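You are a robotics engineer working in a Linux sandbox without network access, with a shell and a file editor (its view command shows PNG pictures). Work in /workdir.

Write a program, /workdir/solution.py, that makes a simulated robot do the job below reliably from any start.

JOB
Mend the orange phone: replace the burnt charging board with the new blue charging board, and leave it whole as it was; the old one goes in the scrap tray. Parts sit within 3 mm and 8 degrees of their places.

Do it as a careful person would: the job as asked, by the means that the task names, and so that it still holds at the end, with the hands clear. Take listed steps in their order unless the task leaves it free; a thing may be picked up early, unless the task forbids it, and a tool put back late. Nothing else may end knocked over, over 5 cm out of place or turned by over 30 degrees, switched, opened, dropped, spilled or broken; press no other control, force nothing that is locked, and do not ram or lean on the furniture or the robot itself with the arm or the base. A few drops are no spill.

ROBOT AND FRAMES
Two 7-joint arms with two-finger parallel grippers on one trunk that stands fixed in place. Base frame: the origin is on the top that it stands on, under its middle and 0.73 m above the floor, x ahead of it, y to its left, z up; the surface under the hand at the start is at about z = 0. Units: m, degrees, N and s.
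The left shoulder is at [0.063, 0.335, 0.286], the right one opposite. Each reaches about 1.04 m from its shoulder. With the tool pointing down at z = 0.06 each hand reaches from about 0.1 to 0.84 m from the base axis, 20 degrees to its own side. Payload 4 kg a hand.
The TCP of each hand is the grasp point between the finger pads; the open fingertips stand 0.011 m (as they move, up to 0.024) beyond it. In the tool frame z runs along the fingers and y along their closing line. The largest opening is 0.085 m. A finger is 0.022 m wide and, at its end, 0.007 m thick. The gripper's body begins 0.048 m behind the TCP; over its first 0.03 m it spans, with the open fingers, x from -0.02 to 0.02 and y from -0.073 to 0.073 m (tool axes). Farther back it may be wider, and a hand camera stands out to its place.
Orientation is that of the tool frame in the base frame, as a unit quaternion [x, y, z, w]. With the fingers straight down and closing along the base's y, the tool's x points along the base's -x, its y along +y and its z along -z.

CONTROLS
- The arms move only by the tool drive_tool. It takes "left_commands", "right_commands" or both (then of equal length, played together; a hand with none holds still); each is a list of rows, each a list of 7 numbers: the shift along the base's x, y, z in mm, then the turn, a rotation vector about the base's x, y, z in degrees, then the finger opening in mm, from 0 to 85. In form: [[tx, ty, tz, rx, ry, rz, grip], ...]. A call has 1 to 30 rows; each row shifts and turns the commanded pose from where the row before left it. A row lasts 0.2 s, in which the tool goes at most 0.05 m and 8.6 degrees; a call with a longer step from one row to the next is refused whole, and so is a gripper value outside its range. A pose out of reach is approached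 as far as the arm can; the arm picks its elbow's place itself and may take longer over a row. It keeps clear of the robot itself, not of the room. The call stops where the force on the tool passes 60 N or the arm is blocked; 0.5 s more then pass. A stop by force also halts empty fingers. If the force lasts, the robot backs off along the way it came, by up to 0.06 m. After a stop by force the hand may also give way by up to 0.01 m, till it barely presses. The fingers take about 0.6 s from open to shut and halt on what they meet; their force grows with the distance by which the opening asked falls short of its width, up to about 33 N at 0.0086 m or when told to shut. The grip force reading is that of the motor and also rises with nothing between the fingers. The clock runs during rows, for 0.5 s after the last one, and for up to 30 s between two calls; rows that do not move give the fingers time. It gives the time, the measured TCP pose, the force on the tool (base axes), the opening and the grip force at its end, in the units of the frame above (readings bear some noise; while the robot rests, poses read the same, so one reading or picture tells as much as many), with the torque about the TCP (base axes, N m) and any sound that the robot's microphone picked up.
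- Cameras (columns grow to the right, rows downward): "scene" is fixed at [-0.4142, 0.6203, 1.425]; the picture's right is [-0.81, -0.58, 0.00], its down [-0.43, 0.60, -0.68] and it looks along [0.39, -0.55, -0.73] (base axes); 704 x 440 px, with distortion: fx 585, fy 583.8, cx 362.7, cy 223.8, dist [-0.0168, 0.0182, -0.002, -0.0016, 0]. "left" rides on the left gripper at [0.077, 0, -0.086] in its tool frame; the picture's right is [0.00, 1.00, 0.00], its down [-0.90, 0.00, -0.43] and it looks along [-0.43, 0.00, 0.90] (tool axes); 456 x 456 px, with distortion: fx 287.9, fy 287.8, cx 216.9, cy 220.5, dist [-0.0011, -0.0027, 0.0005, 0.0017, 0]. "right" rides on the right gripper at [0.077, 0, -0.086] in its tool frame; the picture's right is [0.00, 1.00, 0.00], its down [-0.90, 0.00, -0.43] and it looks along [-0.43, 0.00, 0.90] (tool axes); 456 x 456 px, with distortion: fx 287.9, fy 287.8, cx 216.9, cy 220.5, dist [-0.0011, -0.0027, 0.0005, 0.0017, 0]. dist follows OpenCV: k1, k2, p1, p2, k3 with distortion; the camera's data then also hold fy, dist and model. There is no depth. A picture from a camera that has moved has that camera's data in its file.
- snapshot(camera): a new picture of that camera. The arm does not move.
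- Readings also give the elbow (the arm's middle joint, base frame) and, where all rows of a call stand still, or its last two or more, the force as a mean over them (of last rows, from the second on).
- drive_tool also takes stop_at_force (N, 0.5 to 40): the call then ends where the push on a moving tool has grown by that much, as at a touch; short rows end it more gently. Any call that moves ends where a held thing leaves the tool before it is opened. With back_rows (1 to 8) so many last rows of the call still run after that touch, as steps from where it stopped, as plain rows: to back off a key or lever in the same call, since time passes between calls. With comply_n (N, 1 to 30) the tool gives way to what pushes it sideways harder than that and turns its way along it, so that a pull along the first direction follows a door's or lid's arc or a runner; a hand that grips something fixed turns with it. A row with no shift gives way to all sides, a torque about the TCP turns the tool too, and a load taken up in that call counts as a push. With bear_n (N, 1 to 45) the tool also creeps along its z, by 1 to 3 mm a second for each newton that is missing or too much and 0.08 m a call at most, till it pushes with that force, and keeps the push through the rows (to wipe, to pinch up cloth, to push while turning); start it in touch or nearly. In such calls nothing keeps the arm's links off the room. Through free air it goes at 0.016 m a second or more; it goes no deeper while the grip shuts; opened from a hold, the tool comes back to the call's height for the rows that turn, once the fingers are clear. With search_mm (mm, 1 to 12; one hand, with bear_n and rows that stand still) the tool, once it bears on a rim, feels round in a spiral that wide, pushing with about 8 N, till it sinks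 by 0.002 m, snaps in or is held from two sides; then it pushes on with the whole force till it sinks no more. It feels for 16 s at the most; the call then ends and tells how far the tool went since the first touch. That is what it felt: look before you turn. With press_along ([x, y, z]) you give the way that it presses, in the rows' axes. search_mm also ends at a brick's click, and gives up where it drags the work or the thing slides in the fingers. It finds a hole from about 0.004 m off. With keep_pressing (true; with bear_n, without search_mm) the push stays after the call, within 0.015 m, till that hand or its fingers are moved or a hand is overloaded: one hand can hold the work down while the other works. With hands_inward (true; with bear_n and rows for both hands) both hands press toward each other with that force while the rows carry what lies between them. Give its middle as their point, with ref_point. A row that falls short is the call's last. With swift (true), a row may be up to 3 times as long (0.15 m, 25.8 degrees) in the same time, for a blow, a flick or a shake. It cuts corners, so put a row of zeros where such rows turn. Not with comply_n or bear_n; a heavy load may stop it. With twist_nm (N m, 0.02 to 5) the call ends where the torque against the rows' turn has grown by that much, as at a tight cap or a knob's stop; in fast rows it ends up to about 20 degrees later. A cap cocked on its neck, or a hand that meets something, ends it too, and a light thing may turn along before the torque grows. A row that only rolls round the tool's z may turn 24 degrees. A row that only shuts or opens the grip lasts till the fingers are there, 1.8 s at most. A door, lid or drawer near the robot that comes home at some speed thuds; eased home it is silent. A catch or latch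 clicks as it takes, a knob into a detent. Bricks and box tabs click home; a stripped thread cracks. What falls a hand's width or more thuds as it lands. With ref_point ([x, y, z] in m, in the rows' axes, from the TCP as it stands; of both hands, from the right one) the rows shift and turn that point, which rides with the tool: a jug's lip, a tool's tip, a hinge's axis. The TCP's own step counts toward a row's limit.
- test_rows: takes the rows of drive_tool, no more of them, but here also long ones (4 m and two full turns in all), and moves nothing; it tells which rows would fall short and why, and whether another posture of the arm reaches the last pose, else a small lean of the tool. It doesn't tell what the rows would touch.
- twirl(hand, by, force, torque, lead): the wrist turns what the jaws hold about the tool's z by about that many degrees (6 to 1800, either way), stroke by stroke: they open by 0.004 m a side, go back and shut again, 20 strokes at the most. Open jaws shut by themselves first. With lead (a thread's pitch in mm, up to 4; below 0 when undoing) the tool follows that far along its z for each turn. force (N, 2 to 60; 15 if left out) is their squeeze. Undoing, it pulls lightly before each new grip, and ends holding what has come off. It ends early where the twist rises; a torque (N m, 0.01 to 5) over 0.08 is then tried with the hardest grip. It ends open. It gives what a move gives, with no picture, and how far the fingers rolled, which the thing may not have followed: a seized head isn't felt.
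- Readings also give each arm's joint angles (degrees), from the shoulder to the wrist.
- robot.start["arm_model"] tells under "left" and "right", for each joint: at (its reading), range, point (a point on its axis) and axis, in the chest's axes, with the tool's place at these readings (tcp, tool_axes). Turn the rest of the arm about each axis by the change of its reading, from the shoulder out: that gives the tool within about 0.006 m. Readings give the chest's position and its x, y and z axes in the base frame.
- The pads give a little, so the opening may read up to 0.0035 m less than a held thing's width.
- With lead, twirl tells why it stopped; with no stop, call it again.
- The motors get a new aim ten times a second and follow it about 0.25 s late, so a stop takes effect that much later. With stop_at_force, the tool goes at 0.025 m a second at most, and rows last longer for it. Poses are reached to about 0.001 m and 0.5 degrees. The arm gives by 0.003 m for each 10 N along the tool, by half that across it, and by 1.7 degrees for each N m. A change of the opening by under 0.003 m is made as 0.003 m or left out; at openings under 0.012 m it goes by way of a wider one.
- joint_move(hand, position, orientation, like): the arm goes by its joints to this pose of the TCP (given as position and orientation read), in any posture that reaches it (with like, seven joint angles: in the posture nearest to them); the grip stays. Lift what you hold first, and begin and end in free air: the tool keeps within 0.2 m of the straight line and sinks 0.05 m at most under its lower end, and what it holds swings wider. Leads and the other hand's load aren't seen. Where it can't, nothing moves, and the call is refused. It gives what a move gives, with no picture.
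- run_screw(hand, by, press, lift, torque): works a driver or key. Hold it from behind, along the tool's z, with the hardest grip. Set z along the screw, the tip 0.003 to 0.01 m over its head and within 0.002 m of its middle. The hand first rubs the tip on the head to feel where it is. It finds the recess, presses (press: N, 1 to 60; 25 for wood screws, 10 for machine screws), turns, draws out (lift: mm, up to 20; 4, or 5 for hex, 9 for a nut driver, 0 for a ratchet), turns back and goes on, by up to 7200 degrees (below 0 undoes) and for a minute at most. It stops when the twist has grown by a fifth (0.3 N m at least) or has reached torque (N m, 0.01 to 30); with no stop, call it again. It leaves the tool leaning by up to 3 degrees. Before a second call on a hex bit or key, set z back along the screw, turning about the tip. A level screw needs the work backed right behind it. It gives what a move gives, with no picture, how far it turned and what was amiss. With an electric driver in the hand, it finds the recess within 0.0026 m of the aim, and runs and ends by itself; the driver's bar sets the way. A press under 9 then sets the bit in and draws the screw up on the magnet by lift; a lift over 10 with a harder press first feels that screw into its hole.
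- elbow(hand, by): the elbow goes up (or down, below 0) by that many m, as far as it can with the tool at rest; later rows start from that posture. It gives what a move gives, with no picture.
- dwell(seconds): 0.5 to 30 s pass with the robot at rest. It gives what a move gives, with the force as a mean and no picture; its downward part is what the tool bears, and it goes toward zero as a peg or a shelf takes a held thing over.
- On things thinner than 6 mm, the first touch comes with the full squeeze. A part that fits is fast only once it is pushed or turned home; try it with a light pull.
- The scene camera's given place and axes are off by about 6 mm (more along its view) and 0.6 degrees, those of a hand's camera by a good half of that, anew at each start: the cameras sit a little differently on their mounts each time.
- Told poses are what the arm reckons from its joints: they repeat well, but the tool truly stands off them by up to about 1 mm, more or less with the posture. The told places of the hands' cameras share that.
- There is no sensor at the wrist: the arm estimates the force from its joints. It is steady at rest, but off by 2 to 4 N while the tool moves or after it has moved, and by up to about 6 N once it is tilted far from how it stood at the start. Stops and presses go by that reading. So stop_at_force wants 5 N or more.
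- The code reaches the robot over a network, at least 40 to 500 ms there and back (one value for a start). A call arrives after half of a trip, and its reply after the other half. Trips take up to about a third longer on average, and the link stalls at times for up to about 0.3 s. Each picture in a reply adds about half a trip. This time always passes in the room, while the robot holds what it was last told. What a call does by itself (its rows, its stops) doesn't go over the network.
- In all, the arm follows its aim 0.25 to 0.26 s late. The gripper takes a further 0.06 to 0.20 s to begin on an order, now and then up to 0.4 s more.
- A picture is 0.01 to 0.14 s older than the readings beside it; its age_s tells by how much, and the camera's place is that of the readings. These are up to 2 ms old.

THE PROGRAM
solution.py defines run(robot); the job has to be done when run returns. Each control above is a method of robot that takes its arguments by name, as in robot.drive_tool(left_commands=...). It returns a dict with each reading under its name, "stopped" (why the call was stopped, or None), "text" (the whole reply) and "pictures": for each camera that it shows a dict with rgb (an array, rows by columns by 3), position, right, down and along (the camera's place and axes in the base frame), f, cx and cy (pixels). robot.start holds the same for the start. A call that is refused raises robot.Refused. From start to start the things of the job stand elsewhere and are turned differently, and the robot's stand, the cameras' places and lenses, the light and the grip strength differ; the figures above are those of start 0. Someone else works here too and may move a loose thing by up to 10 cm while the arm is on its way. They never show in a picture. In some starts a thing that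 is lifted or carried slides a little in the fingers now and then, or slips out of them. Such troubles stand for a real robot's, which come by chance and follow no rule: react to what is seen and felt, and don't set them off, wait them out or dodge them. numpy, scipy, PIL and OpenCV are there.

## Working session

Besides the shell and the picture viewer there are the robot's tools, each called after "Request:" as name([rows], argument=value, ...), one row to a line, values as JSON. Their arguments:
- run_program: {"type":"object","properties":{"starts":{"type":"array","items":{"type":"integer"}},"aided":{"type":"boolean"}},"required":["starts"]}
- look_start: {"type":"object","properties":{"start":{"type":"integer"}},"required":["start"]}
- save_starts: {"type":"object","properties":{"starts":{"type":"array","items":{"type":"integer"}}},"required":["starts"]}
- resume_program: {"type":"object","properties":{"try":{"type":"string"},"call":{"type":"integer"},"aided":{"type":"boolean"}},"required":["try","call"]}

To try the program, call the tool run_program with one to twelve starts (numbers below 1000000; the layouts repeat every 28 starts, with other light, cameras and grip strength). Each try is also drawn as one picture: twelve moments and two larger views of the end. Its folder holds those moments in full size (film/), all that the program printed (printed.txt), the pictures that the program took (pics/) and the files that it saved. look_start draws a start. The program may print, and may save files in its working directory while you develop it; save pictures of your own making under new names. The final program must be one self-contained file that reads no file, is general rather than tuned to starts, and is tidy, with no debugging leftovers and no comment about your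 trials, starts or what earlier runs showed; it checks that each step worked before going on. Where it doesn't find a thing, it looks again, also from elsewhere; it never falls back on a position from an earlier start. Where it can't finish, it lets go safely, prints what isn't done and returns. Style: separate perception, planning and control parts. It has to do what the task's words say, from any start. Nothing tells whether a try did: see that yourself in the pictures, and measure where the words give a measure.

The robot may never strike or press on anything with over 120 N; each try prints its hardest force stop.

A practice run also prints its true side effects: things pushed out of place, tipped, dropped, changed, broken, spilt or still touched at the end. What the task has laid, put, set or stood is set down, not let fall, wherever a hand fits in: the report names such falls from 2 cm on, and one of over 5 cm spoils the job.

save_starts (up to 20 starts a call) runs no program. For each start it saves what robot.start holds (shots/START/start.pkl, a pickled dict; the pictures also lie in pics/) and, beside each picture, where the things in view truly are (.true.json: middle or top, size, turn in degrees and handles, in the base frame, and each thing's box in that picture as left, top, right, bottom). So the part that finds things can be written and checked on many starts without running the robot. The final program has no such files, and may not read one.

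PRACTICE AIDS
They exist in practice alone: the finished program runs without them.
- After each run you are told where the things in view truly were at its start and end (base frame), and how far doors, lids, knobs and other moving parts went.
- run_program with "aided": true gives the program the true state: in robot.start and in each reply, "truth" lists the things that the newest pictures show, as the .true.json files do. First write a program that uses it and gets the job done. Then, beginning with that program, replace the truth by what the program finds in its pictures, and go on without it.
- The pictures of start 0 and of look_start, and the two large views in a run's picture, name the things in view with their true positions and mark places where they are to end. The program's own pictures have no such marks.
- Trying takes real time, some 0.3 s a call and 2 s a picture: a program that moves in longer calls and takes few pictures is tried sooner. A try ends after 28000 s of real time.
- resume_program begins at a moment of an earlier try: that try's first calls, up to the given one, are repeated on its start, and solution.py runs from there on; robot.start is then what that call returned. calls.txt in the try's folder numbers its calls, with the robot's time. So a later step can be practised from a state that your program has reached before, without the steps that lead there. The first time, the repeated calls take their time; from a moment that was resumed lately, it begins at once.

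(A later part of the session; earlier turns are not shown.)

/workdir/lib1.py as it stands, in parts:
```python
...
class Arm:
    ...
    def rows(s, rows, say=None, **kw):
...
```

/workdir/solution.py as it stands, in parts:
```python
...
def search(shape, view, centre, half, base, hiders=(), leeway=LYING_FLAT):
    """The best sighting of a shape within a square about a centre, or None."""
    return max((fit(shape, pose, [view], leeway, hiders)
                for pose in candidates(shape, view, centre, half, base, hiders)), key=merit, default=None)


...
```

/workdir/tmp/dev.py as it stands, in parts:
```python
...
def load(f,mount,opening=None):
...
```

```bash
cd /workdir && cat src/c_vision.py
```

```text
# ----------------------------------------------------------------------------
# Perception: finding and measuring things in pictures
# ----------------------------------------------------------------------------

GAMMA = 1.5                 # pixel values to this power blur evenly across an edge
Solid = namedtuple("Solid", "pose boxes")
Sighting = namedtuple("Sighting", "pose score seen")

# How far a fit may leave its first guess: shifts and turns along and about the thing's own axes.
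LYING_FLAT = (6, 6, 0.15, 0.1, 0.1, 6)
LYING_ANYHOW = (6, 6, 4, 8, 8, 6)

# How far from its outlines, in pixels, a fit looks for edges, round by round.
NEAR, FAR = (4, 2.5, 2), (10, 6, 4, 2.5, 2)


def told_pose(picture):
    axes = np.array([picture["right"], picture["down"], picture["along"]], float).T
    return make_pose(1000 * np.array(picture["position"]), Rotation.from_matrix(axes).as_rotvec(degrees=True))


class Mount:
    """How a camera truly sits, against its told place."""

    def __init__(self):
        self.error = np.eye(4)


class View:
    """A picture with its camera, and the solids that stand in front of everything in it."""

    def __init__(self, picture, told, mount, hiders=()):
        self.told, self.mount, self.hiders = told, mount, list(hiders)
        self.light = cv2.GaussianBlur(picture["rgb"].astype(np.float32) ** GAMMA, (0, 0), 0.6)
        self.brightness = np.median(picture["rgb"].mean(axis=2))
        self.size = np.array(self.light.shape[1::-1])
        self.focal = np.array([picture["f"], picture.get("fy", picture["f"])])
        self.centre = np.array([picture["cx"], picture["cy"]])
        self.distortion = picture.get("dist", (0,) * 5)

    @property
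    def camera(self):
        return self.told @ self.mount.error

    def project(self, points):
        camera = self.camera
        local = (points - camera[:3, 3]) @ camera[:3, :3]
        depth = np.maximum(local[..., 2], 1e-3)
        x, y = np.clip(local[..., 0] / depth, -2, 2), np.clip(local[..., 1] / depth, -2, 2)
        k1, k2, p1, p2, k3 = self.distortion
        r2 = np.minimum(x * x + y * y, 2)
        radial = 1 + r2 * (k1 + r2 * (k2 + r2 * k3))
        bent = np.stack([x * radial + 2 * p1 * x * y + p2 * (r2 + 2 * x * x),
                         y * radial + 2 * p2 * x * y + p1 * (r2 + 2 * y * y)], axis=-1)
        return bent * self.focal + self.centre

    def sample(self, pixels):
        """The colours at a two-dimensional array of pixels."""
        return cv2.remap(self.light, pixels.astype(np.float32), None, cv2.INTER_LINEAR,
                         borderMode=cv2.BORDER_REPLICATE) ** (1 / GAMMA)

    def shows(self, points, hiders=(), own=None):
        """Which points lie in the picture with nothing in front of them."""
        pixels = self.project(points)
        shown = np.all((pixels > 4) & (pixels < self.size - 5), axis=-1)
        solids = [(solid, 0.6) for solid in (*self.hiders, *hiders)] + ([(own, -0.3)] if own else [])
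        for solid, margin in solids:
            back = inverse(solid.pose)
            start = transform(back, points)
            with np.errstate(divide="ignore", invalid="ignore"):
                pace = 1 / (transform(back, self.camera[:3, 3]) - start)
                for box in np.asarray(solid.boxes):
                    a, b = (box[::2] - margin - start) * pace, (box[1::2] + margin - start) * pace
                    enter, leave = np.minimum(a, b).max(axis=-1), np.maximum(a, b).min(axis=-1)
                    shown &= ~((enter < leave) & (leave > 0) & (enter < 1))
        return shown

    def likeness(self, colour, rgb):
        """How well each of these pixel values fits a named colour, from 0 to 1."""
        log = np.log(rgb + 6)
        values = (log[..., 0] - log[..., 1], log[..., 1] - log[..., 2],
                  rgb.mean(axis=-1) / self.brightness)
        fit = 1
        for value, (low, high) in zip(values, COLOURS[colour]):
            fit = fit * np.clip(1 + np.minimum(value - low, high - value) / 0.08, 0, 1)
        return fit


class EdgeMatch:
    """The edges that one view shows near a shape's outlines, within a reach in pixels."""

    STEP = 0.25

    def __init__(self, view, shape, pose, reach, hiders):
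        self.view = view
        points, normals = shape.edges[:, :3].copy(), np.pad(shape.edges[:, 3:5], ((0, 0), (0, 1)))
        sight = transform(inverse(pose), view.camera[:3, 3]) - points
        facing = (sight * normals).sum(axis=1) / np.linalg.norm(sight, axis=1)
        foot = shape.edges[:, 5]
        points[:, 2] = np.where((facing > 0) & ~np.isnan(foot), foot, points[:, 2])
        keep = ~(np.isnan(foot) & (facing > 0.02))
        self.expected = keep.sum()
        keep &= view.shows(transform(pose, points), hiders, Solid(pose, shape.boxes))
        self.index, self.points = np.flatnonzero(keep), points[keep]
        self.found, self.clarity = np.zeros(len(self.points), bool), np.zeros(0)
        self.normals = self.targets = np.zeros((len(self.points), 2))
        if keep.any():
            self._search(pose, normals[keep], shape.edges[keep, 6].astype(int), reach)

    def _search(self, pose, normals, contrasts, reach):
        pixels = self.view.project(transform(pose, self.points))
        along = self.view.project(transform(pose, self.points + np.cross((0, 0, 0.1), normals))) - pixels
        along /= np.linalg.norm(along, axis=1, keepdims=True) + 1e-9
        self.normals = along[:, ::-1] * (-1, 1)
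        offsets = np.arange(-reach - 1, reach + 1.01, self.STEP)
        line = pixels[:, None] + self.normals[:, None] * offsets[:, None]
        profile = sum(self.view.sample(line + side * along[:, None]) for side in (-1, 0, 1)) / 3
        light, level = profile ** GAMMA, profile.mean(axis=1, keepdims=True) + 5
        change = (light[:, :-6] - light[:, 6:]) / (GAMMA * level ** (GAMMA - 1) * self.view.brightness / 100)
        strength = np.where((contrasts == ANY)[:, None], np.linalg.norm(change, axis=2),
                            np.einsum("nkc,nc->nk", change, CONTRASTS[contrasts]))
        before, middle, after = strength[:, :-2], strength[:, 1:-1], strength[:, 2:]
        offsets = offsets[4:-4]
        peaks = np.where((middle >= before) & (middle > after) & (middle > 3.5), middle, 0)
        merit = np.sqrt(peaks) * np.exp(-0.5 * (offsets / reach) ** 2)
        best = np.arange(len(merit)), merit.argmax(axis=1)
        bend = np.minimum(before[best] - 2 * middle[best] + after[best], -1e-6)
        offset = offsets[best[1]] + self.STEP * np.clip((before[best] - after[best]) / bend / 2, -1, 1)
        self.targets = pixels + self.normals * offset[:, None]
        self.found = merit[best] > 0
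        self.clarity = np.clip((peaks[best] - 3) / 6, 0, 1)[self.found]

    def misses(self, pose):
        """How many pixels the shape's outlines lie off the edges found."""
        away = self.view.project(transform(pose, self.points)) - self.targets
        return (away * self.normals).sum(axis=1)[self.found]


def assess(shape, pose, views, hiders=()):
    """A sighting: how well outlines and colours agree with the views, and what share is in sight."""
    matches = [EdgeMatch(view, shape, pose, 2, hiders) for view in views]
    visible = sum(len(match.points) for match in matches)
    agreeing = sum(match.clarity @ np.exp(-0.5 * match.misses(pose) ** 2) for match in matches)
    colours = []
    for view in views:
        for colour, points in shape.patches:
            points = transform(pose, points)
            points = points[view.shows(points, hiders, Solid(pose, shape.boxes))]
            if len(points) > 1:
                colours.append(view.likeness(colour, view.sample(view.project(points)[None])).mean())
    score = agreeing / max(visible, 20) * np.mean(colours) if colours else 0.0
    return Sighting(pose, score, visible / max(1, sum(match.expected for match in matches)))


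def adjust(place, values, matches, slack):
    """The values, kept near zero, at which place(values) lies best on the matched edges.

    Edges that miss by much more than the slack, in pixels, count little.
    """
    def misses(trial):
        pose = place(trial)
        return np.concatenate([match.misses(pose) for match in matches]) / slack

    unit = np.eye(len(values))
    now = misses(values)
    slopes = np.stack([(misses(values + 0.01 * nudge) - now) / 0.01 for nudge in unit], axis=1)
    step, weights = np.zeros(len(values)), 1 / (1 + now ** 2 / 4)
    for _ in range(8):
        weighted = slopes.T * weights
        step = -np.linalg.solve(weighted @ slopes + 2 * unit, weighted @ now + 2 * values)
        weights = 1 / (1 + (now + slopes @ step) ** 2 / 2) ** 2
    return values + step


def fit(shape, guess, views, leeway, hiders=(), reaches=NEAR):
    """Move a shape from a guessed pose onto its edges in the views."""
    def place(values):
        return guess @ make_pose(*np.split(values * leeway, 2))

    values = np.zeros(6)
    for reach in reaches:
        matches = [EdgeMatch(view, shape, place(values), reach, hiders) for view in views]
        values = adjust(place, values, matches, reach / 4)
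    return assess(shape, place(values), views, hiders)


def merit(sighting):
    return sighting.score * min(1, sighting.seen / 0.6)


def measure(shape, guess, views, levels, hiders):
    """The best fit near a guess: level at one of these heights, unless another does clearly better."""
    def fit_level(pose):
        level = min(levels, key=lambda z: abs(z - pose[2, 3]))
        return fit(shape, levelled(pose, level), views, LYING_FLAT, hiders)

    free = max((fit(shape, guess, views, LYING_ANYHOW, hiders, reaches) for reaches in (NEAR, FAR)), key=merit)
    level = max(fit_level(guess), fit_level(free.pose), key=merit)
    return level if merit(level) > merit(free) - 0.05 else free


def calibrate(shape, guess, views, poses):
    """Correct the camera's mount from views of a level thing at a known height.

    The poses are where each view alone shows the thing.
    """
    def place(values):
        shift, turn, mount_shift, mount_turn = np.split(values, 4)
        views[0].mount.error = make_pose(5 * mount_shift, 0.5 * mount_turn)
        return guess @ make_pose(shift * (20, 20, 0.1), turn * (0.05, 0.05, 5))

    values = np.zeros(12)
    for slacks in ((30, 10, 3, 1), (0.5,), (0.5,)):
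        matches = [EdgeMatch(view, shape, pose, 2, ()) for view, pose in zip(views, poses)]
        for slack in slacks:
            values = adjust(place, values, matches, slack)
        poses = [place(values)] * len(views)
    return assess(shape, poses[0], views)


class TopView:
    """A view redrawn as seen from straight above, true for things at one height."""

    def __init__(self, view, centre, half, height, cell, hiders=()):
        steps = np.arange(-half, half, cell)
        self.x, self.y, self.cell = centre[0] + steps, centre[1] + steps, cell
        self.points = np.stack(np.broadcast_arrays(self.x[:, None], self.y, height), axis=-1)
        self.rgb = view.sample(view.project(self.points))
        self.shown = view.shows(self.points, hiders)

    def edge_field(self, contrast):
        """Edges as complex numbers of size up to 1, at their outward normal's angle, or at
        twice that where the contrast may go either way."""
        image = cv2.GaussianBlur(np.log(self.rgb + 20), (0, 0), 0.8)
        slope = np.gradient(image, axis=0) + 1j * np.gradient(image, axis=1)
        if contrast == ANY:
            field, faint = (slope ** 2).sum(axis=2), 0.03 ** 2
        else:
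            field, faint = -slope @ CONTRASTS[contrast], 0.02
        field *= self.shown / (np.abs(field) + faint)
        return cv2.GaussianBlur(field.real, (0, 0), 1) + 1j * cv2.GaussianBlur(field.imag, (0, 0), 1)


def candidates(shape, view, centre, half, base, hiders=(), count=5):
    """Rough poses at which a shape might lie level on a base height, the likeliest first."""
    length = (shape.high - shape.low).max()
    cell = 1.0 if length < 55 else 2.0
    tops = {z: TopView(view, centre, half + length / 2, base + z, cell, hiders)
            for z in {shape.face, *(points[0, 2] for _, points in shape.patches)}}
    top = tops[shape.face]
    likeness = {(colour, z): view.likeness(colour, tops[z].rgb) * tops[z].shown
                for colour, z in {(colour, points[0, 2]) for colour, points in shape.patches}}
    edges = shape.edges[np.abs(shape.edges[:, 2] - shape.face) < 1]
    fields = {contrast: top.edge_field(contrast) for contrast in set(edges[:, 6].astype(int))}

    def gather(values, cells, points, turn, weights=1):
        offsets = turn * (points[:, 0] + 1j * points[:, 1]) / cell
        i = np.clip(cells[:, :1] + np.rint(offsets.real).astype(int), 0, len(top.x) - 1)
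        j = np.clip(cells[:, 1:] + np.rint(offsets.imag).astype(int), 0, len(top.y) - 1)
        return (values[i, j] * weights).real

    window = np.ones((int(length / cell) | 1,) * 2, np.uint8)
    near = [cv2.dilate(np.uint8(values > 0.5), window) for values in likeness.values()]
    promising = np.argwhere(np.all(near, axis=0))
    best, best_yaw = np.zeros(top.shown.shape, np.float32), np.zeros(top.shown.shape)
    for yaw in range(0, 360, 5):
        turn, cells, colours = np.exp(1j * np.radians(yaw)), promising, np.ones(len(promising))
        for colour, points in shape.patches:
            colours = colours * (0.25 + 0.75 * gather(likeness[colour, points[0, 2]], cells,
                                                      points[::1 + len(points) // 8], turn).mean(axis=1))
            cells, colours = cells[colours > 0.07], colours[colours > 0.07]
        support = 0
        for contrast, field in fields.items():
            some = edges[edges[:, 6] == contrast]
            normals = np.conj(turn * (some[:, 3] + 1j * some[:, 4])) ** (2 if contrast == ANY else 1)
            support += gather(field, cells, some, turn, normals).sum(axis=1) / len(edges)
        score = support * colours ** 0.5
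        better = score > best[tuple(cells.T)]
        best[tuple(cells[better].T)], best_yaw[tuple(cells[better].T)] = score[better], yaw
    peaks = np.argwhere((best == cv2.dilate(best, np.ones((9, 9)))) & (best > 0.04))
    peaks = sorted(peaks, key=lambda peak: -best[tuple(peak)])[:count]
    return [flat_pose(top.x[i], top.y[j], base, best_yaw[i, j] + flip)
            for i, j in peaks for flip in (0, 180)]


def search(shape, view, centre, half, base, hiders=(), leeway=LYING_FLAT):
    """The best sighting of a shape within a square about a centre, or None."""
    return max((fit(shape, pose, [view], leeway, hiders)
                for pose in candidates(shape, view, centre, half, base, hiders)), key=merit, default=None)


class MatMap:
    """Where the table has shown the same bare mat as lies round the jig."""

    CELL = 3.0

    def __init__(self, view, phone):
        self.centre = phone[:3, 3]
        top, hue = self._hues(view, ())
        outside = OPEN_PHONE.outside(phone, top.points)
        self.hue = np.median(hue[top.shown & (outside > 8) & (outside < 30)], axis=0)
        self.points = top.points
        self.bare, self.usable = np.zeros_like(top.shown), np.ones_like(top.shown)

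    def _hues(self, view, hiders):
        top = TopView(view, self.centre, 360, self.centre[2], self.CELL, hiders)
        log = np.log(top.rgb + 6)
        return top, log[..., :2] - log[..., 1:]

    def update(self, view, hiders):
        top, hue = self._hues(view, hiders)
        bare = cv2.medianBlur(np.uint8(np.all(np.abs(hue - self.hue) < (0.3, 0.2), axis=-1)), 3)
        sight = view.camera[:3, 3] - self.points
        steep = sight[..., 2] > 0.6 * np.linalg.norm(sight, axis=-1)
        self.bare = np.where(top.shown & steep, bare > 0, self.bare)

    def within(self, pose, radius):
        return np.linalg.norm(self.points[..., :2] - pose[:2, 3], axis=-1) < radius

    def block(self, pose):
        self.usable &= ~self.within(pose, 5)

    def borders(self, pose):
        return self.bare[self.within(pose, 45)].mean() > 0.1
```

```bash
cd /workdir && cat src/d_plan.py src/e_control.py
```

```text
# ----------------------------------------------------------------------------
# Planning: how each part is held, and where it goes
# ----------------------------------------------------------------------------

CARRY_HEIGHT = 47           # of a carried part's underside; clears the open phone and all on the mat
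HOVER_HEIGHT = 76           # of the empty tool; its fingertips clear the closed phone
SURVEY_HEIGHT = 250
TRANSIT_HEIGHT = 340        # clears the standing leaflets
PARKING = (280, -600, 400)  # where the right hand waits, out of the left arm's way
TRAY_FLOOR, BLOCK_TOP = 3.7, 14
HEADINGS = (-130, 120)      # what the left wrist can turn to
NEAREST_REACH = 130         # from the robot's axis


@dataclass(frozen=True)
class Grip:
    """A way to take a part, in the part's own frame."""

    tips: tuple             # the point between the fingertips
    width: float            # between the pads
    play: float             # extra opening while the fingers go round the part
    heading: float = 0
    lean: float = 0

    @property
    def pose(self):
        return tool_pose(self.tips, self.heading, self.lean) @ make_pose((0, 0, -finger_reach(self.width)))

    @property
    def leeway(self):
        """Between the pads a part tends only to sink and to swing about their closing line."""
        crosswise = self.heading % 180
        return np.array((0.5, 0.25, 2, 3, 0.4, 0.4) if crosswise else (0.3, 0.5, 2, 0.4, 4, 0.4))

    def suits_wrist(self, pose):
        return HEADINGS[0] <= heading_of(pose @ self.pose) <= HEADINGS[1]


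@dataclass(frozen=True, eq=False)
class Part:
    shape: Shape
    seat: tuple             # its origin in the phone's frame
    engaged: float          # this near above its seat it can only be inside its guides
    grip: Grip              # the grip that there is room for in the phone
    other_grips: tuple      # for wherever it may fall
    snap: tuple = None      # where it is pressed home, if it is a snap fit
    turns: tuple = (0, 45, -45, 90, -90)    # how it may lie on the mat, against the phone

    @property
    def name(self):
        return self.shape.name

    def seat_in(self, phone):
        return phone @ make_pose(self.seat)

    def grips_on(self, pose):
        """The grips, either way round, that the wrist can turn to; the usual one first."""
        grips = [replace(grip, heading=grip.heading + turn)
                 for turn in (0, 180) for grip in (self.grip, *self.other_grips)]
        return [grip for grip in grips if grip.suits_wrist(pose)]


def board_part(shape, height):
    """A board is taken low down by its socket. The lean keeps the wrist off the other arm's base."""
    return Part(shape, (-48.2, 0, 26), 3.5, Grip((-2.4, 6.5, height), 13.9, 7, heading=90, lean=4.5),
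                (Grip((-2.4, 9, 3), 13.9, 3.5, heading=90),))


COVER_PART = Part(COVER, (0, 0, 26), 2.3, Grip((0, 0, 2.5), 56, 11),
                  (Grip((35, 0, 4), 56, 7), Grip((-35, 0, 4), 56, 7)), snap=(0, 0, 16))
# With so little play, the fingertips come to rest on the phone's rim and not outside it.
BATTERY_PART = Part(BATTERY, (15, 0, 27.4), 2.1, Grip((0, 0, 2.6), 42, 4),
                    (Grip((0, 0, 2.6), 60, 8, heading=90), Grip((18, 0, 3), 42, 8), Grip((-18, 0, 3), 42, 8)))
SPEAKER_PART = Part(SPEAKER, (-31, 0, 26), 3, Grip((2, 0, 3.8), 42, 4),
                    (Grip((-6, 0, 4), 38.9, 8, heading=90), Grip((2, 0, 4), 42, 8)), snap=(3, 0, 12.3))
BURNT_PART, NEW_PART = board_part(BURNT_BOARD, 3.1), board_part(NEW_BOARD, 3.6)
IN_THE_WAY = (COVER_PART, BATTERY_PART, SPEAKER_PART)

# The speaker module is chunky enough to roll over if it falls. Taken at a slant and stood on its
# thin end, it tips back the right way up; it is laid so that the wrist then leans into open space.
OVERTURNED_PART = replace(SPEAKER_PART, shape=OVERTURNED_SPEAKER, turns=(-90, -65, -115),
                          grip=Grip((3, 0, 2), 42, 8), other_grips=(Grip((9, 0, 3), 42, 4), Grip((-3, 0, 3), 42, 4)))
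SLANTED_GRIP = Grip((-3, 0, 7.3), 42, 10, lean=35)
ON_END = make_pose((27, 0, 0), (0, -92, 0))


def lookouts(centre, height):
    """Tool poses from which the camera looks down on the table round a point."""
    for offset in ((0, 0), (-40, 70), (30, -70), (-60, -20)):
        yield tool_pose((*(np.array(centre) + offset), height), 0, -15)


def fitting(free, margin, pose, x0, x1, y0, y1):
    """The cells about which a rectangle, drawn in a pose's axes, lies on free cells with a margin."""
    corners = np.array([(x0, y0), (x1, y0), (x1, y1), (x0, y1)]) @ pose[:2, :2].T / MatMap.CELL
    corners = np.int32(32.5 + corners[:, ::-1])
    kernel = cv2.fillConvexPoly(np.zeros((65, 65), np.float32), corners, 1)
    cv2.polylines(kernel, [corners], True, 1, thickness=round(2 * margin / MatMap.CELL))
    return cv2.filter2D(np.float32(~free), -1, kernel) < 0.5


def nearest_spot(part, grip, anchor, margin, phone, mat, others):
    """The pose nearest to an anchor with room for a part, the fingers round it and the hand above.

    The others are (shape, pose) pairs of the low things known to lie about.
    """
    outside = np.min([shape.outside(pose, mat.points) for shape, pose in others], axis=0)
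    empty, low = mat.bare & mat.usable & (outside > 3), mat.bare | (outside < 35)
    reachable = np.linalg.norm(mat.points, axis=-1) > NEAREST_REACH
    (x0, y0, _), (x1, y1, _) = part.shape.low, part.shape.high
    fingers = grip.width / 2 + 14
    spots = []
    for turn in part.turns:
        pose = phone @ make_pose(turn=(0, 0, turn))
        hand = pose @ grip.pose
        points = mat.points[reachable & fitting(empty, margin, pose, x0, x1, y0, y1)
                            & fitting(empty, margin, hand, -12, 12, -fingers, fingers)
                            & fitting(low, margin, hand, -12, 12, -50, 50)
                            & fitting(low, margin, hand, 0, 65, -25, 25)]
        if len(points) and grip.suits_wrist(pose) and part.grip.suits_wrist(pose):
            costs = np.linalg.norm(points - anchor, axis=1) + 60 * bool(turn)
            spots.append((costs.min(), flat_pose(*points[costs.argmin()], yaw_of(pose))))
    return min(spots, key=lambda spot: spot[0])[1] if spots else None


def choose_spot(loads, phone, mat, others):
    """A pose on the bare mat for the first of some (part, grip) pairs that leaves room for the rest."""
    anchors = transform(phone, [(0, 0, 0), (-300, 300, 0), (300, 300, 0), (-300, 0, 0), (300, 0, 0)])
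    for margin, anchor in product((12, 9, 6, 3), anchors):
        laid = []
        for part, grip in loads:
            spot = nearest_spot(part, grip, anchor, margin, phone, mat, others + laid)
            if spot is None:
                break
            laid.append((part.shape, spot))
        else:
            return laid[0][1]
    return None


# ----------------------------------------------------------------------------
# Control: the arm
# ----------------------------------------------------------------------------

TOUCH_FORCE, BUMP_FORCE, PRESS_FORCE = 6, 8, 42


class Mishap(Failure):
    """A step that went wrong in a way that another go may mend."""


class Arm:
    """An arm with its gripper and hand camera. The aim is the pose last commanded."""

    def __init__(self, robot, side):
        self.robot, self.side = robot, side
        self._read(robot.start)
        self.aim, self.width = self.pose, min(self.opening, 85)
        self.camera = inverse(self.pose) @ told_pose(robot.start["pictures"][side])
        self.mount = Mount()
        self.snaps = 0

    def _read(self, reply):
        turn = Rotation.from_quat(reply[f"{self.side}_orientation"]).as_rotvec(degrees=True)
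        self.pose = make_pose(1000 * np.array(reply[f"{self.side}_position"]), turn)
        self.force = np.array(reply[f"{self.side}_ft_force"])
        self.opening = 1000 * reply[f"{self.side}_opening"]

    def _drive(self, steps, guard=None):
        """Run the steps, and tell whether they all ran."""
        options = {"stop_at_force": guard} if guard else {}
        for first in range(0, len(steps), 30):
            some = steps[first:first + 30]
            options[f"{self.side}_commands"] = [[*map(float, step), float(self.width)] for step in some]
            reply = self.robot.drive_tool(**options)
            self._read(reply)
            self.snaps += "snap" in reply["text"]
            if reply["stopped"] or "out of reach" in reply["text"]:
                self.aim = self.pose
                return False
            for step in some:
                self.aim = advanced(self.aim, step)
        return True

    def move(self, goal, pace=25, guard=None):
        """Go straight to a pose, at a pace in mm a row, and tell whether nothing stopped the move."""
        if abs(heading_of(goal) - heading_of(self.aim)) > 150:
            halfway = tool_pose((goal[:3, 3] + self.aim[:3, 3]) / 2,
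                                (heading_of(goal) + heading_of(self.aim)) / 2)
            if not self.move(halfway, pace, guard):
                return False
        distance, angle = gap(goal, self.aim)
        count = int(max(1, np.ceil(distance / pace), np.ceil(angle / 8)))
        return self._drive([difference(goal, self.aim) / count] * count + [np.zeros(6)] * 2, guard)

    def reach(self, goal, pace=25):
        """Go to a pose through free air, and make sure of getting there."""
        for _ in range(2):
            self.move(goal, pace)
            distance, angle = gap(goal, self.pose)
            if distance < 3 and angle < 2:
                return
            self.aim = self.pose
        raise Mishap("the hand did not get where it was sent")

    def rise(self, z, pace=10):
        if self.pose[2, 3] < z - 2:
            self.reach(at_height(self.aim, z), pace)

    def descend(self, goal, heights, up=UP):
        """Come down toward a pose in stages, and tell whether the way was clear.

        Each stage works off what friction in the joints has left over from the one before.
        """
        bias = np.zeros(6)
        for height in heights:
            stage = shifted(goal, *height * up)
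            if not self.move(advanced(stage, bias), pace=4, guard=BUMP_FORCE):
                return False
            bias += np.clip(0.8 * difference(stage, self.pose), -2, 2)
        return True

    def lower(self, depth, up=UP):
        """Go down by a depth at most, and tell whether the hand touched something on the way."""
        before = self.force[2]
        finished = self.move(shifted(self.aim, *-depth * up), pace=1.5, guard=TOUCH_FORCE)
        return not finished or self.force[2] - before > TOUCH_FORCE

    def press(self):
        """Push straight down, harder and harder, until a catch snaps; then ease off."""
        touching, resting, snaps = self.aim, self.force.copy(), self.snaps
        for _ in range(14):
            load = self.force - resting
            if self.snaps > snaps or load[2] > PRESS_FORCE:
                break
            self.move(shifted(self.aim, *np.clip(0.25 * load[:2], -2, 2), -3.5), pace=2)
        self.move(touching, pace=5)
        return self.snaps > snaps

    def rest(self):
        self._drive([np.zeros(6)] * 3)

    def set_fingers(self, width):
        if width != self.width:
            self.width = width
            self.rest()

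    def look(self):
        picture = self.robot.snapshot(camera=self.side)["pictures"][self.side]
        fingers = Solid(self.pose, finger_boxes(self.opening))
        return View(picture, self.pose @ self.camera, self.mount, [fingers])
```

```bash
cd /workdir && cat src/f_job.py
```

```text
# ----------------------------------------------------------------------------
# Control: the repair
# ----------------------------------------------------------------------------

SURE = 0.65                 # the least merit of a sighting that is believed
ATTEMPTS = 12
LEAST_BITE = 3.3            # how far the fingertips must reach down a part's sides
SLIDES = [make_pose((0, 0, 20 + drop), (0, swing, 0)) @ make_pose((0, 0, -20))
          for drop in (0, 3, 6, 9) for swing in (-16, -8, 0, 8, 16)]


def believable(sighting):
    return sighting is not None and merit(sighting) > SURE


def calibrate_on(shape, guess, views, least):
    """Correct the camera's mount on a level thing that at least so many views show, and return its pose."""
    sightings = [search(shape, view, guess[:2, 3], 30, guess[2, 3], leeway=LYING_ANYHOW) for view in views]
    clear = [(view, sighting.pose) for view, sighting in zip(views, sightings) if believable(sighting)]
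    if len(clear) >= least:
        sighting = calibrate(shape, guess, *zip(*clear))
        if believable(sighting):
            return sighting.pose
    raise Mishap(f"the {shape.name} does not show clearly from close by")


class Repair:
    def __init__(self, robot):
        self.robot = robot
        self.arm = Arm(robot, "left")
        self.phone = None
        self.places = {}            # where each loose thing was last known to be, by its name
        self.held = None            # the part in the fingers
        self.grip = None            # how it was taken
        self.hold = None            # its pose in the tool frame
        self.first_hold = None      # the same at the moment when it was taken
        self.mat = None

    @property
    def table(self):
        return self.phone[2, 3]

    def others(self, name):
        """The phone and every known loose thing but one, as (shape, pose) pairs."""
        places = dict(self.places)
        if self.held:
            places[self.held.name] = self.arm.pose @ self.hold
        things = [(LOOSE_THINGS[other], pose) for other, pose in places.items()] + [(OPEN_PHONE, self.phone)]
        return [(shape, pose) for shape, pose in things if shape.name != name]

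    def hiders(self, shape=None):
        """The solids that may stand between the camera and a shape."""
        return [Solid(pose, other.boxes) for other, pose in self.others(shape and shape.name)]

    # Finding things ---------------------------------------------------------

    def find_phone(self):
        other = Arm(self.robot, "right")
        other.rise(PARKING[2], pace=25)
        other.move(shifted(other.aim, *PARKING - other.aim[:3, 3]))
        picture = self.robot.start["pictures"]["scene"]
        hint = search(CLOSED_PHONE, View(picture, told_pose(picture), Mount()), (300, 0), 500, 0)
        points = [(220, y) for y in (-150, 150, -300)]
        if believable(hint):
            points.insert(0, hint.pose[:2, 3] * (1, 0.55))
        self.arm.rise(TRANSIT_HEIGHT + 20, pace=25)
        for point in points:
            self.arm.move(tool_pose((*point, TRANSIT_HEIGHT), 0, -15))
            sighting = search(CLOSED_PHONE, self.arm.look(), point, 300, 0, leeway=LYING_ANYHOW)
            if believable(sighting):
                self.phone = levelled(sighting.pose, 0)
                return
        raise Failure("the phone is nowhere to be seen")

    def measure_phone(self):
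        """Look at the phone from all round and touch it: that places it and the hand camera."""
        arm, views = self.arm, []
        arm.width = 85
        for point, heading in (((40, 20, 180), 0), ((0, 0, 125), -65), ((0, 0, 125), 80),
                               ((0, 0, 125), 0), ((-15, 0, 90), 0)):
            arm.move(self.phone @ tool_pose(point, heading))
            views.append(arm.look())
        self.phone = calibrate_on(CLOSED_PHONE, self.phone, views, least=3)
        arm.set_fingers(0)
        arm.reach(self.phone @ tool_pose((0, 0, CLOSED_PHONE.face + finger_reach(0) + 10), 0))
        if not arm.lower(20):
            raise Mishap("the phone was not felt where it was seen")
        table = arm.pose[2, 3] - finger_reach(0) - CLOSED_PHONE.face
        self.phone = calibrate_on(CLOSED_PHONE, at_height(self.phone, table), views, least=4)
        self.places = {part.name: part.seat_in(self.phone) for part in (*IN_THE_WAY, BURNT_PART)}

    def survey(self):
        """Views of the whole work place, each from somewhere else."""
        for lookout in lookouts(self.phone[:2, 3] * (1, 0.55), self.table + SURVEY_HEIGHT):
            self.arm.rise(self.table + HOVER_HEIGHT)
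            self.arm.width = 85
            self.arm.move(lookout)
            yield self.look_at_mat()

    def look_at_mat(self):
        view = self.arm.look()
        self.mat = self.mat or MatMap(view, self.phone)
        self.mat.update(view, self.hiders())
        return view

    def search_view(self, shape, view, centre, half, bases):
        """Where a view shows a thing on one of these heights, or None. Off the mat it must be beyond doubt."""
        sightings = [search(shape, view, centre, half, self.table + base, self.hiders(shape),
                            LYING_FLAT if shape is TRAY else LYING_ANYHOW) for base in bases]
        best = max(filter(None, sightings), key=merit, default=None)
        if believable(best) and (merit(best) > 0.85 or self.mat.borders(best.pose)
                                 or OPEN_PHONE.outside(self.phone, best.pose[:3, 3]) < 0):
            return best.pose
        return None

    def find(self, shape, bases):
        """The places at which views of the whole work place seem to show a thing."""
        for view in self.survey():
            pose = self.search_view(shape, view, view.camera[:2, 3], 280, bases)
            if pose is not None:
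                yield pose

    def find_tray(self):
        for pose in self.find(TRAY, (0,)):
            self.places[TRAY.name] = pose
            return pose
        raise Mishap("the scrap tray is nowhere to be seen")

    def find_room(self, part):
        """Look the mat over until there is somewhere to lay a part."""
        for view in self.survey():
            for shape, base in ((TRAY, 0), (NEW_BOARD, BLOCK_TOP)):
                pose = self.search_view(shape, view, view.camera[:2, 3], 280, (base,))
                if pose is not None:
                    self.places[shape.name] = pose
            if self.free_spot(part, part.grip) is not None:
                return
        raise Failure(f"there is no room on the mat for the {part.name}")

    def free_spot(self, part, grip):
        """Where to lay a part, or None; if at all possible, so that those still to come out fit in too."""
        rest = [(other, other.grip) for other in IN_THE_WAY
                if other.name != part.name and self.is_seated(other, self.places[other.name])]
        scene = self.phone, self.mat, self.others(part.name)
        spot = choose_spot([(part, grip)] + rest, *scene)
        return choose_spot([(part, grip)], *scene) if spot is None else spot

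    def hover_pose(self, grip, pose):
        return at_height(levelled(pose) @ grip.pose, self.table + HOVER_HEIGHT)

    def inspect(self, part, guess):
        """Measure a part from two views close above where it should be; None if it is not about there."""
        arm, shape, hiders = self.arm, part.shape, self.hiders(part.shape)
        levels = self.table + np.array((0, TRAY_FLOOR, BLOCK_TOP, part.seat[2]))
        arm.rise(self.table + HOVER_HEIGHT)
        arm.width = part.grip.width + 25
        arm.move(shifted(self.hover_pose(part.grips_on(guess)[0], guess), 0, 35, 25))
        views = [arm.look()]
        sighting = measure(shape, guess, views, levels, hiders)
        pose = sighting.pose if merit(sighting) > 0.8 else self.search_view(
            shape, views[0], guess[:2, 3], 120, {0, BLOCK_TOP, round(guess[2, 3] - self.table)})
        if pose is None:
            return None
        arm.move(self.hover_pose(part.grips_on(pose)[0], pose))
        views.append(arm.look())
        pose = measure(shape, pose, views, levels, hiders).pose
        if not believable(assess(shape, pose, views[1:], hiders)):
            return None
        self.places[shape.name] = pose
        return pose

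    def locate(self, part):
        """Where a part lies now, with the hand hovering over it."""
        known = [self.places[part.name]] if part.name in self.places else []
        for guess in chain(known, self.find(part.shape, (0, BLOCK_TOP, 30))):
            pose = self.inspect(part, guess)
            if pose is not None:
                return pose
        raise Mishap(f"the {part.name} is nowhere to be seen")

    def is_seated(self, part, pose):
        offset = inverse(part.seat_in(self.phone)) @ pose
        return (np.hypot(*offset[:2, 3]) < 2 and offset[2, 3] < 1.8
                and abs(yaw_of(offset)) < 3 and tilt_of(offset) < 3)

    # Handling parts ---------------------------------------------------------

    def check_hold(self):
        """Make sure by the fingers' opening that the part is still between them."""
        arm, part = self.arm, self.held
        if abs(arm.opening - self.grip.width) > 4:
            arm.rest()
            self.places[part.name] = levelled(arm.pose @ self.hold, self.table)
            if arm.opening < 1:
                self.held = None
                raise Mishap(f"the {part.name} slipped out of the fingers")
            self.grip = replace(self.grip, width=arm.opening)
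            raise Mishap(f"the {part.name} has turned in the fingers")

    def carry(self, goal, pace=15):
        """Move the held part to a pose."""
        self.arm.move(goal @ inverse(self.hold), pace)
        self.check_hold()
        if gap(self.arm.pose @ self.hold, goal)[0] > 3:
            self.arm.reach(goal @ inverse(self.hold), pace)

    def measure_hold(self):
        """See how far the held part has slid in the fingers since it was taken, and return the view."""
        part, view, tool = self.held, self.arm.look(), self.arm.pose
        leeway, hiders = self.grip.leeway, self.hiders(part.shape)
        sighting = fit(part.shape, tool @ self.first_hold, [view], leeway, hiders)
        if sighting.score < 0.75:
            slid = max((fit(part.shape, tool @ slide @ self.first_hold, [view], 2 * leeway, hiders)
                        for slide in SLIDES), key=lambda other: other.score)
            if slid.score > sighting.score + 0.1:
                sighting = slid
        if sighting.score > 0.45:
            self.hold = inverse(tool) @ sighting.pose
        return view

    def pick(self, part, grip, pose):
        """Take a part and lift it to the carrying height; tell whether the fingers got round it."""
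        arm, grasp, up = self.arm, pose @ grip.pose, pose[:3, 2]
        bite = part.shape.high[2] - grip.tips[2]
        arm.rise(self.table + HOVER_HEIGHT)
        arm.width = grip.width + grip.play
        if arm.move(self.hover_pose(grip, pose)) and arm.descend(grasp, (bite + 9, bite + 4), up):
            arm.lower(bite + 4, up)
        if bite - difference(arm.pose, grasp)[:3] @ up < LEAST_BITE:
            return False
        arm.set_fingers(0)
        if abs(arm.opening - grip.width) > 2.5:
            arm.set_fingers(grip.width + grip.play + 3)
            return False
        self.held, self.grip, self.hold = part, grip, inverse(grip.pose)
        self.hold[(0, 2), 3] = (inverse(arm.pose) @ pose)[(0, 2), 3]
        self.first_hold = self.hold
        self.lift()
        return True

    def clearance(self):
        """How high the held part is above the table."""
        return self.held.shape.lowest(self.arm.pose @ self.hold) - self.table

    def lift(self):
        rise = CARRY_HEIGHT - self.clearance()
        if rise > 1:
            self.carry(shifted(self.arm.pose @ self.hold, z=rise), pace=3)

    def release(self):
        part, self.held = self.held, None
        self.places[part.name] = self.arm.pose @ self.hold
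        self.arm.set_fingers(self.grip.width + max(self.grip.play, 7))
        self.arm.rise(self.table + HOVER_HEIGHT, pace=6)

    def set_down(self, spot, highest):
        """Lower the held part onto a spot until it rests there, and let go of it."""
        part = self.held
        self.carry(at_height(spot, self.table + CARRY_HEIGHT))
        self.arm.lower(CARRY_HEIGHT + 8)
        self.check_hold()
        if self.clearance() > highest:
            self.measure_hold()
        if self.clearance() > highest:
            self.mat.block(spot)
            self.lift()
            raise Mishap(f"something lies where the {part.name} was to go")
        self.release()

    def lay_on_mat(self, highest):
        spot = self.free_spot(self.held, self.grip)
        if spot is None:
            raise Failure(f"there is no room on the mat for the {self.held.name}")
        self.set_down(spot, highest)

    def insert(self):
        """Bring the held part into its guides in the phone, and let go of it."""
        arm, part = self.arm, self.held
        if self.grip != part.grip:
            raise Mishap(f"the {part.name} needs a fresh grip")
        self.carry(at_height(part.seat_in(self.phone), self.table + CARRY_HEIGHT))
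        for along, across in ((0, 0), (0, 0), (1.5, 0), (-1.5, 0), (0, 1.2), (0, -1.2)):
            view = self.measure_hold()
            if gap(self.hold, inverse(part.grip.pose))[1] > 8:
                raise Mishap(f"the {part.name} sits askew in the fingers")
            sighting = fit(OPEN_PHONE, self.phone, [view], (0.7, 0.7, 0.3, 0.05, 0.05, 0.2),
                           self.hiders(OPEN_PHONE), reaches=(3, 2))
            seat = part.seat_in(sighting.pose if sighting.score > SURE else self.phone)
            goal = seat @ inverse(self.hold) @ make_pose((along, across, 0))
            if arm.descend(goal, (15, 11.5, 8)):
                arm.lower(16)
            self.check_hold()
            if arm.pose[2, 3] - goal[2, 3] < part.engaged:
                self.release()
                return
            self.lift()
        raise Mishap(f"the {part.name} does not go into its place")

    def press_home(self, part):
        """Press a snap fit with the closed fingers, and tell whether it is home."""
        arm = self.arm
        point = transform(part.seat_in(self.phone), part.snap) + (0, 0, finger_reach(0))
        arm.set_fingers(0)
        arm.reach(tool_pose(point + (0, 0, 10), yaw_of(self.phone)))
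        arm.lower(18)
        if arm.pose[2, 3] - point[2] > part.engaged:
            return False
        snapped = arm.press()
        arm.rise(point[2] + 6)
        if snapped:
            return True
        arm.lower(14)
        return arm.pose[2, 3] - point[2] < 0.5

    def put_aside(self):
        """Lay down whatever is in the fingers."""
        if self.held:
            self.lift()
            self.look_at_mat()
            self.lay_on_mat(highest=20)

    def fetch(self, part, pose):
        """Pick a part up, by another grip where there is no room for the usual one."""
        if self.is_seated(part, pose):
            if not self.pick(part, part.grip, part.seat_in(self.phone)):
                self.inspect(part, pose)
                raise Mishap(f"the fingers missed the {part.name}")
            return
        for grip in part.grips_on(pose):
            if self.pick(part, grip, pose):
                return
            pose = self.locate(part)
        raise Mishap(f"the fingers cannot get round the {part.name}")

    def turn_over(self, part):
        """Take an overturned part to a free spot, stand it on end there, and let it tip over."""
        self.fetch(part, self.locate(part))
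        self.put_aside()
        pose = self.locate(part)
        if not self.pick(part, SLANTED_GRIP, pose):
            self.mat.block(pose)
            raise Mishap(f"there is no room to turn the {part.name} over")
        self.set_down(pose @ ON_END, highest=3)
        self.places[part.name] = pose @ make_pose(turn=(0, 0, 180))

    def locate_upright(self, part):
        try:
            return self.locate(part)
        except Mishap:
            if part is not SPEAKER_PART:
                raise
        self.turn_over(OVERTURNED_PART)
        return self.locate(part)

    # The steps --------------------------------------------------------------

    def take_out(self, part):
        self.find_room(part)
        self.fetch(part, self.locate_upright(part))
        self.measure_hold()
        self.lay_on_mat(highest=3)
        if self.locate(part)[2, 3] > self.table + 20:
            raise Mishap(f"the {part.name} is not out of the phone")

    def scrap(self, part):
        tray, pose = self.find_tray(), self.places[part.name]
        self.fetch(part, pose if self.is_seated(part, pose) else self.locate(part))
        self.carry(flat_pose(*tray[:2, 3], self.table + CARRY_HEIGHT, yaw_of(self.phone)))
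        view = self.arm.look()
        sighting = max((fit(TRAY, tray, [view], LYING_FLAT, self.hiders(TRAY), reaches) for reaches in (NEAR, FAR)),
                       key=merit)
        if sighting.score < 0.6:
            raise Mishap("the scrap tray is no longer where it was seen")
        self.set_down(flat_pose(*sighting.pose[:2, 3], self.table, yaw_of(self.phone)), highest=TRAY_FLOOR + 5)
        pose = self.locate(part)
        if TRAY.outside(self.find_tray(), pose[:3, 3]) > -12 or pose[2, 3] > self.table + TRAY_FLOOR + 4:
            raise Mishap(f"the {part.name} is not in the tray")

    def put_in(self, part):
        pose = self.locate_upright(part)
        if not self.is_seated(part, pose):
            self.fetch(part, pose)
            self.insert()
        if part.snap and not self.press_home(part):
            raise Mishap(f"the {part.name} has not snapped home")
        if not self.is_seated(part, self.locate(part)):
            raise Mishap(f"the {part.name} does not sit in its place")
        self.places[part.name] = part.seat_in(self.phone)

    def steps(self):
        """The job as (description, action, arguments)."""
        return ([("find the phone", self.find_phone, ()), ("measure the phone", self.measure_phone, ())]
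                + [(f"take out the {part.name}", self.take_out, (part,)) for part in IN_THE_WAY]
                + [(f"put the {BURNT_PART.name} in the tray", self.scrap, (BURNT_PART,))]
                + [(f"put in the {part.name}", self.put_in, (part,)) for part in (NEW_PART, *IN_THE_WAY[::-1])])

    def persist(self, action, arguments):
        for attempt in range(1, ATTEMPTS + 1):
            try:
                self.put_aside()
                return action(*arguments)
            except Mishap as mishap:
                if attempt == ATTEMPTS:
                    raise
                print(f"Trying again: {mishap}.")

    def withdraw(self):
        """Let go safely and take the hand well clear."""
        try:
            self.put_aside()
        except Failure:
            if self.held:
                self.arm.lower(self.arm.pose[2, 3])
                self.release()
        self.arm.move(at_height(self.arm.aim, max(self.arm.pose[2, 3], 180)))


def run(robot):
    repair = Repair(robot)
    steps = repair.steps()
    try:
        while steps:
            _, action, arguments = steps[0]
            repair.persist(action, arguments)
            steps.pop(0)
        print("The phone is mended.")
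    except (Failure, robot.Refused) as failure:
        print(f"Stopped: {failure}. Not done: {'; '.join(step[0] for step in steps)}.")
    repair.withdraw()
```

```bash
cd /workdir && python -c "
import json,re,collections
R=json.load(open('runs/028_start2/rows.json'))
print(len(R)); 
c=collections.Counter(re.sub(r'[-\d.]+','#',r[4])[:200] for r in R)
for k,v in c.most_common(): print(v,k)
"; ls runs/028_start2; ls tmp
```

```text
210
137 every row is in reach
19 left hand would fall short: row #, # (row #: joint # at its end (# is at the shoulder); short by # m and # degrees; no clear posture reaches the last pose from here; it does with the tool turned by [#
17 left hand would fall short: row #, # (row #: the arm would meet the other arm; short by # m and # degrees; no clear posture reaches the last pose from here; it does with the tool turned by [#, #, #] d
14 left hand would fall short: row #, # (row #: the arm would meet the robot's body; short by # m and # degrees; no clear posture reaches the last pose from here; it does with the tool turned by [#, #, #
9 left hand would fall short: row #, # (row #: joint #, # at its end (# is at the shoulder); short by # m and # degrees; no clear posture reaches the last pose from here; it does with the tool turned by
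3 left hand would fall short: row # (row #: the arm would meet the robot's body; short by # m and # degrees; no clear posture reaches the last pose from here; it does with the tool turned by [#, #, #] d
3 left hand would fall short: row # (row #: joint # at its end (# is at the shoulder); short by # m and # degrees; no clear posture reaches the last pose from here; it does with the tool turned by [#, #
2 left hand would fall short: row #, # (row #: the arm would meet the other arm; short by # m and # degrees; no clear posture reaches the last pose from here)
2 left hand would fall short: row #, # (row #: joint #, # at its end (# is at the shoulder); short by # m and # degrees; no clear posture reaches the last pose from here)
1 left hand would fall short: row #, # (row #: joint #, # at its end (# is at the shoulder); short by # m and # degrees; another posture of the arm reaches the last pose)
1 left hand would fall short: row # (row #: the arm would meet the robot's body; short by # m and # degrees; another posture of the arm reaches the last pose)
1 left hand would fall short: row #, # (row #: the arm would meet the other arm; short by # m and # degrees; another posture of the arm reaches the last pose)
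1 left hand would fall short: row #, # (row #: joint # at its end (# is at the shoulder); short by # m and # degrees; no clear posture reaches the last pose from here)
calls.txt
film
film.png
pics
printed.txt
rows.json
solution.py
a.png
b.png
ba.py
ba2.py
c.png
crop.py
data.py
dev.py
drops.py
fp.py
geo.py
hold.py
lean.py
lg.sh
m0.png
m12.png
m24.png
mont.py
moved.py
o1.txt
o2.txt
pairs.py
s.py
slides.py
spots.py
src_023
stat.py
summ.py
t1.py
t2.py
t3.py
t4.py
t5.py
t6.py
t7.py
t8.py
t9.py
```

```bash
cd /workdir && cat runs/028_start2/solution.py | tail -40; python -c "
import json,re,collections
R=json.load(open('runs/028_start2/rows.json'))
def code(t):
    if 'every row' in t: return ' .  '
    if 'other arm' in t: return 'ARM '
    if 'body' in t: return 'BODY'
    m=re.search(r'joint ([\d, ]+) at',t); return ('j'+m.group(1).replace(', ','')).ljust(4)
hs=sorted({r[2] for r in R})
for lean in (35,-57):
    print('lean',lean,'   ',hs)
    for x in sorted({r[0] for r in R}):
        for y in sorted({r[1] for r in R}):
            print(x,y,'\t',' '.join(code(r[4]) for h in hs for r in R if r[:4]==[x,y,h,lean]))
"
```

```text
    def press(self):
        """Push straight down, harder and harder, until a catch snaps; then ease off."""
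        touching, resting, snaps = self.aim, self.force.copy(), self.snaps
        for _ in range(14):
            load = self.force - resting
            if self.snaps > snaps or load[2] > PRESS_FORCE:
                break
            self.move(shifted(self.aim, *np.clip(0.25 * load[:2], -2, 2), -3.5), pace=2)
        self.move(touching, pace=5)
        return self.snaps > snaps

    def rest(self):
        self._drive([np.zeros(6)] * 3)

    def set_fingers(self, width):
        if width != self.width:
            self.width = width
            self.rest()

    def look(self):
        picture = self.robot.snapshot(camera=self.side)["pictures"][self.side]
        fingers = Solid(self.pose, finger_boxes(self.opening))
        return View(picture, self.pose @ self.camera, self.mount, [fingers])


import json
def run(robot):
    other = Arm(robot, "right"); other.rise(400, pace=25); print(other.move(shifted(other.aim, *PARKING - other.aim[:3, 3])), other.pose[:3,3])
    arm = Arm(robot, "left"); arm.rise(360, pace=25); arm.move(tool_pose((220,-150,340),0,-15)); arm.move(tool_pose((200,-150,100),0))
    out=[]
    for x in (110,150,190,240,290):
        for y in (-190,-120,-50):
            for h in (-115,-90,-45,0,45,90,115):
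                for lean,z in ((35,26),(-57,35)):
                    a=tool_pose((x,y,76),h); b=tool_pose((x,y,76),h,lean); c=tool_pose((x,y,z),h,lean)
                    rows=[[*map(float,difference(q,p)),50.] for p,q in ((arm.aim,a),(a,b),(b,c))]
                    t=robot.test_rows(left_commands=rows)["text"]
                    out.append((x,y,h,lean,t))
    json.dump(out,open("rows.json","w"))
lean 35     [-115, -90, -45, 0, 45, 90, 115]
110 -190 	 BODY BODY  .    .    .    .    .  
110 -120 	 ARM  ARM   .    .    .    .   BODY
110 -50 	  .    .    .    .    .   j4   j4  
150 -190 	 BODY BODY  .    .    .    .    .  
150 -120 	 ARM  ARM   .    .    .    .    .  
150 -50 	  .    .    .    .    .   j4   j4  
190 -190 	 ARM   .    .    .    .    .    .  
190 -120 	 ARM   .    .    .    .    .    .  
190 -50 	  .    .    .    .    .    .   j4  
240 -190 	  .    .    .    .    .    .    .  
240 -120 	  .    .    .    .    .    .    .  
240 -50 	  .    .    .    .    .    .    .  
290 -190 	  .    .   j6    .    .    .    .  
290 -120 	  .    .    .    .    .    .    .  
290 -50 	  .    .    .    .    .    .    .  
lean -57     [-115, -90, -45, 0, 45, 90, 115]
110 -190 	  .    .   BODY  .   BODY ARM  j67 
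110 -120 	  .   j4   BODY  .    .   ARM  j67 
110 -50 	 j4   j4   j4   BODY BODY ARM   .  
150 -190 	  .    .   BODY  .   ARM  ARM  j67 
150 -120 	  .   j4   BODY  .   ARM  ARM  j67 
150 -50 	  .   j4   j46  BODY  .   ARM   .  
190 -190 	  .    .   BODY  .   ARM  j6   j67 
190 -120 	  .    .   BODY  .   ARM  j6   j67 
190 -50 	  .   j4   j46  BODY  .    .    .  
240 -190 	  .    .    .    .   ARM  j6   j67 
240 -120 	  .    .    .    .   BODY j6   j67 
240 -50 	  .   j4   j4   BODY ARM   .    .  
290 -190 	  .    .    .    .   ARM  j6   j67 
290 -120 	  .    .    .    .   ARM  j6   j6  
290 -50 	  .    .   j4    .    .    .   j67 
```

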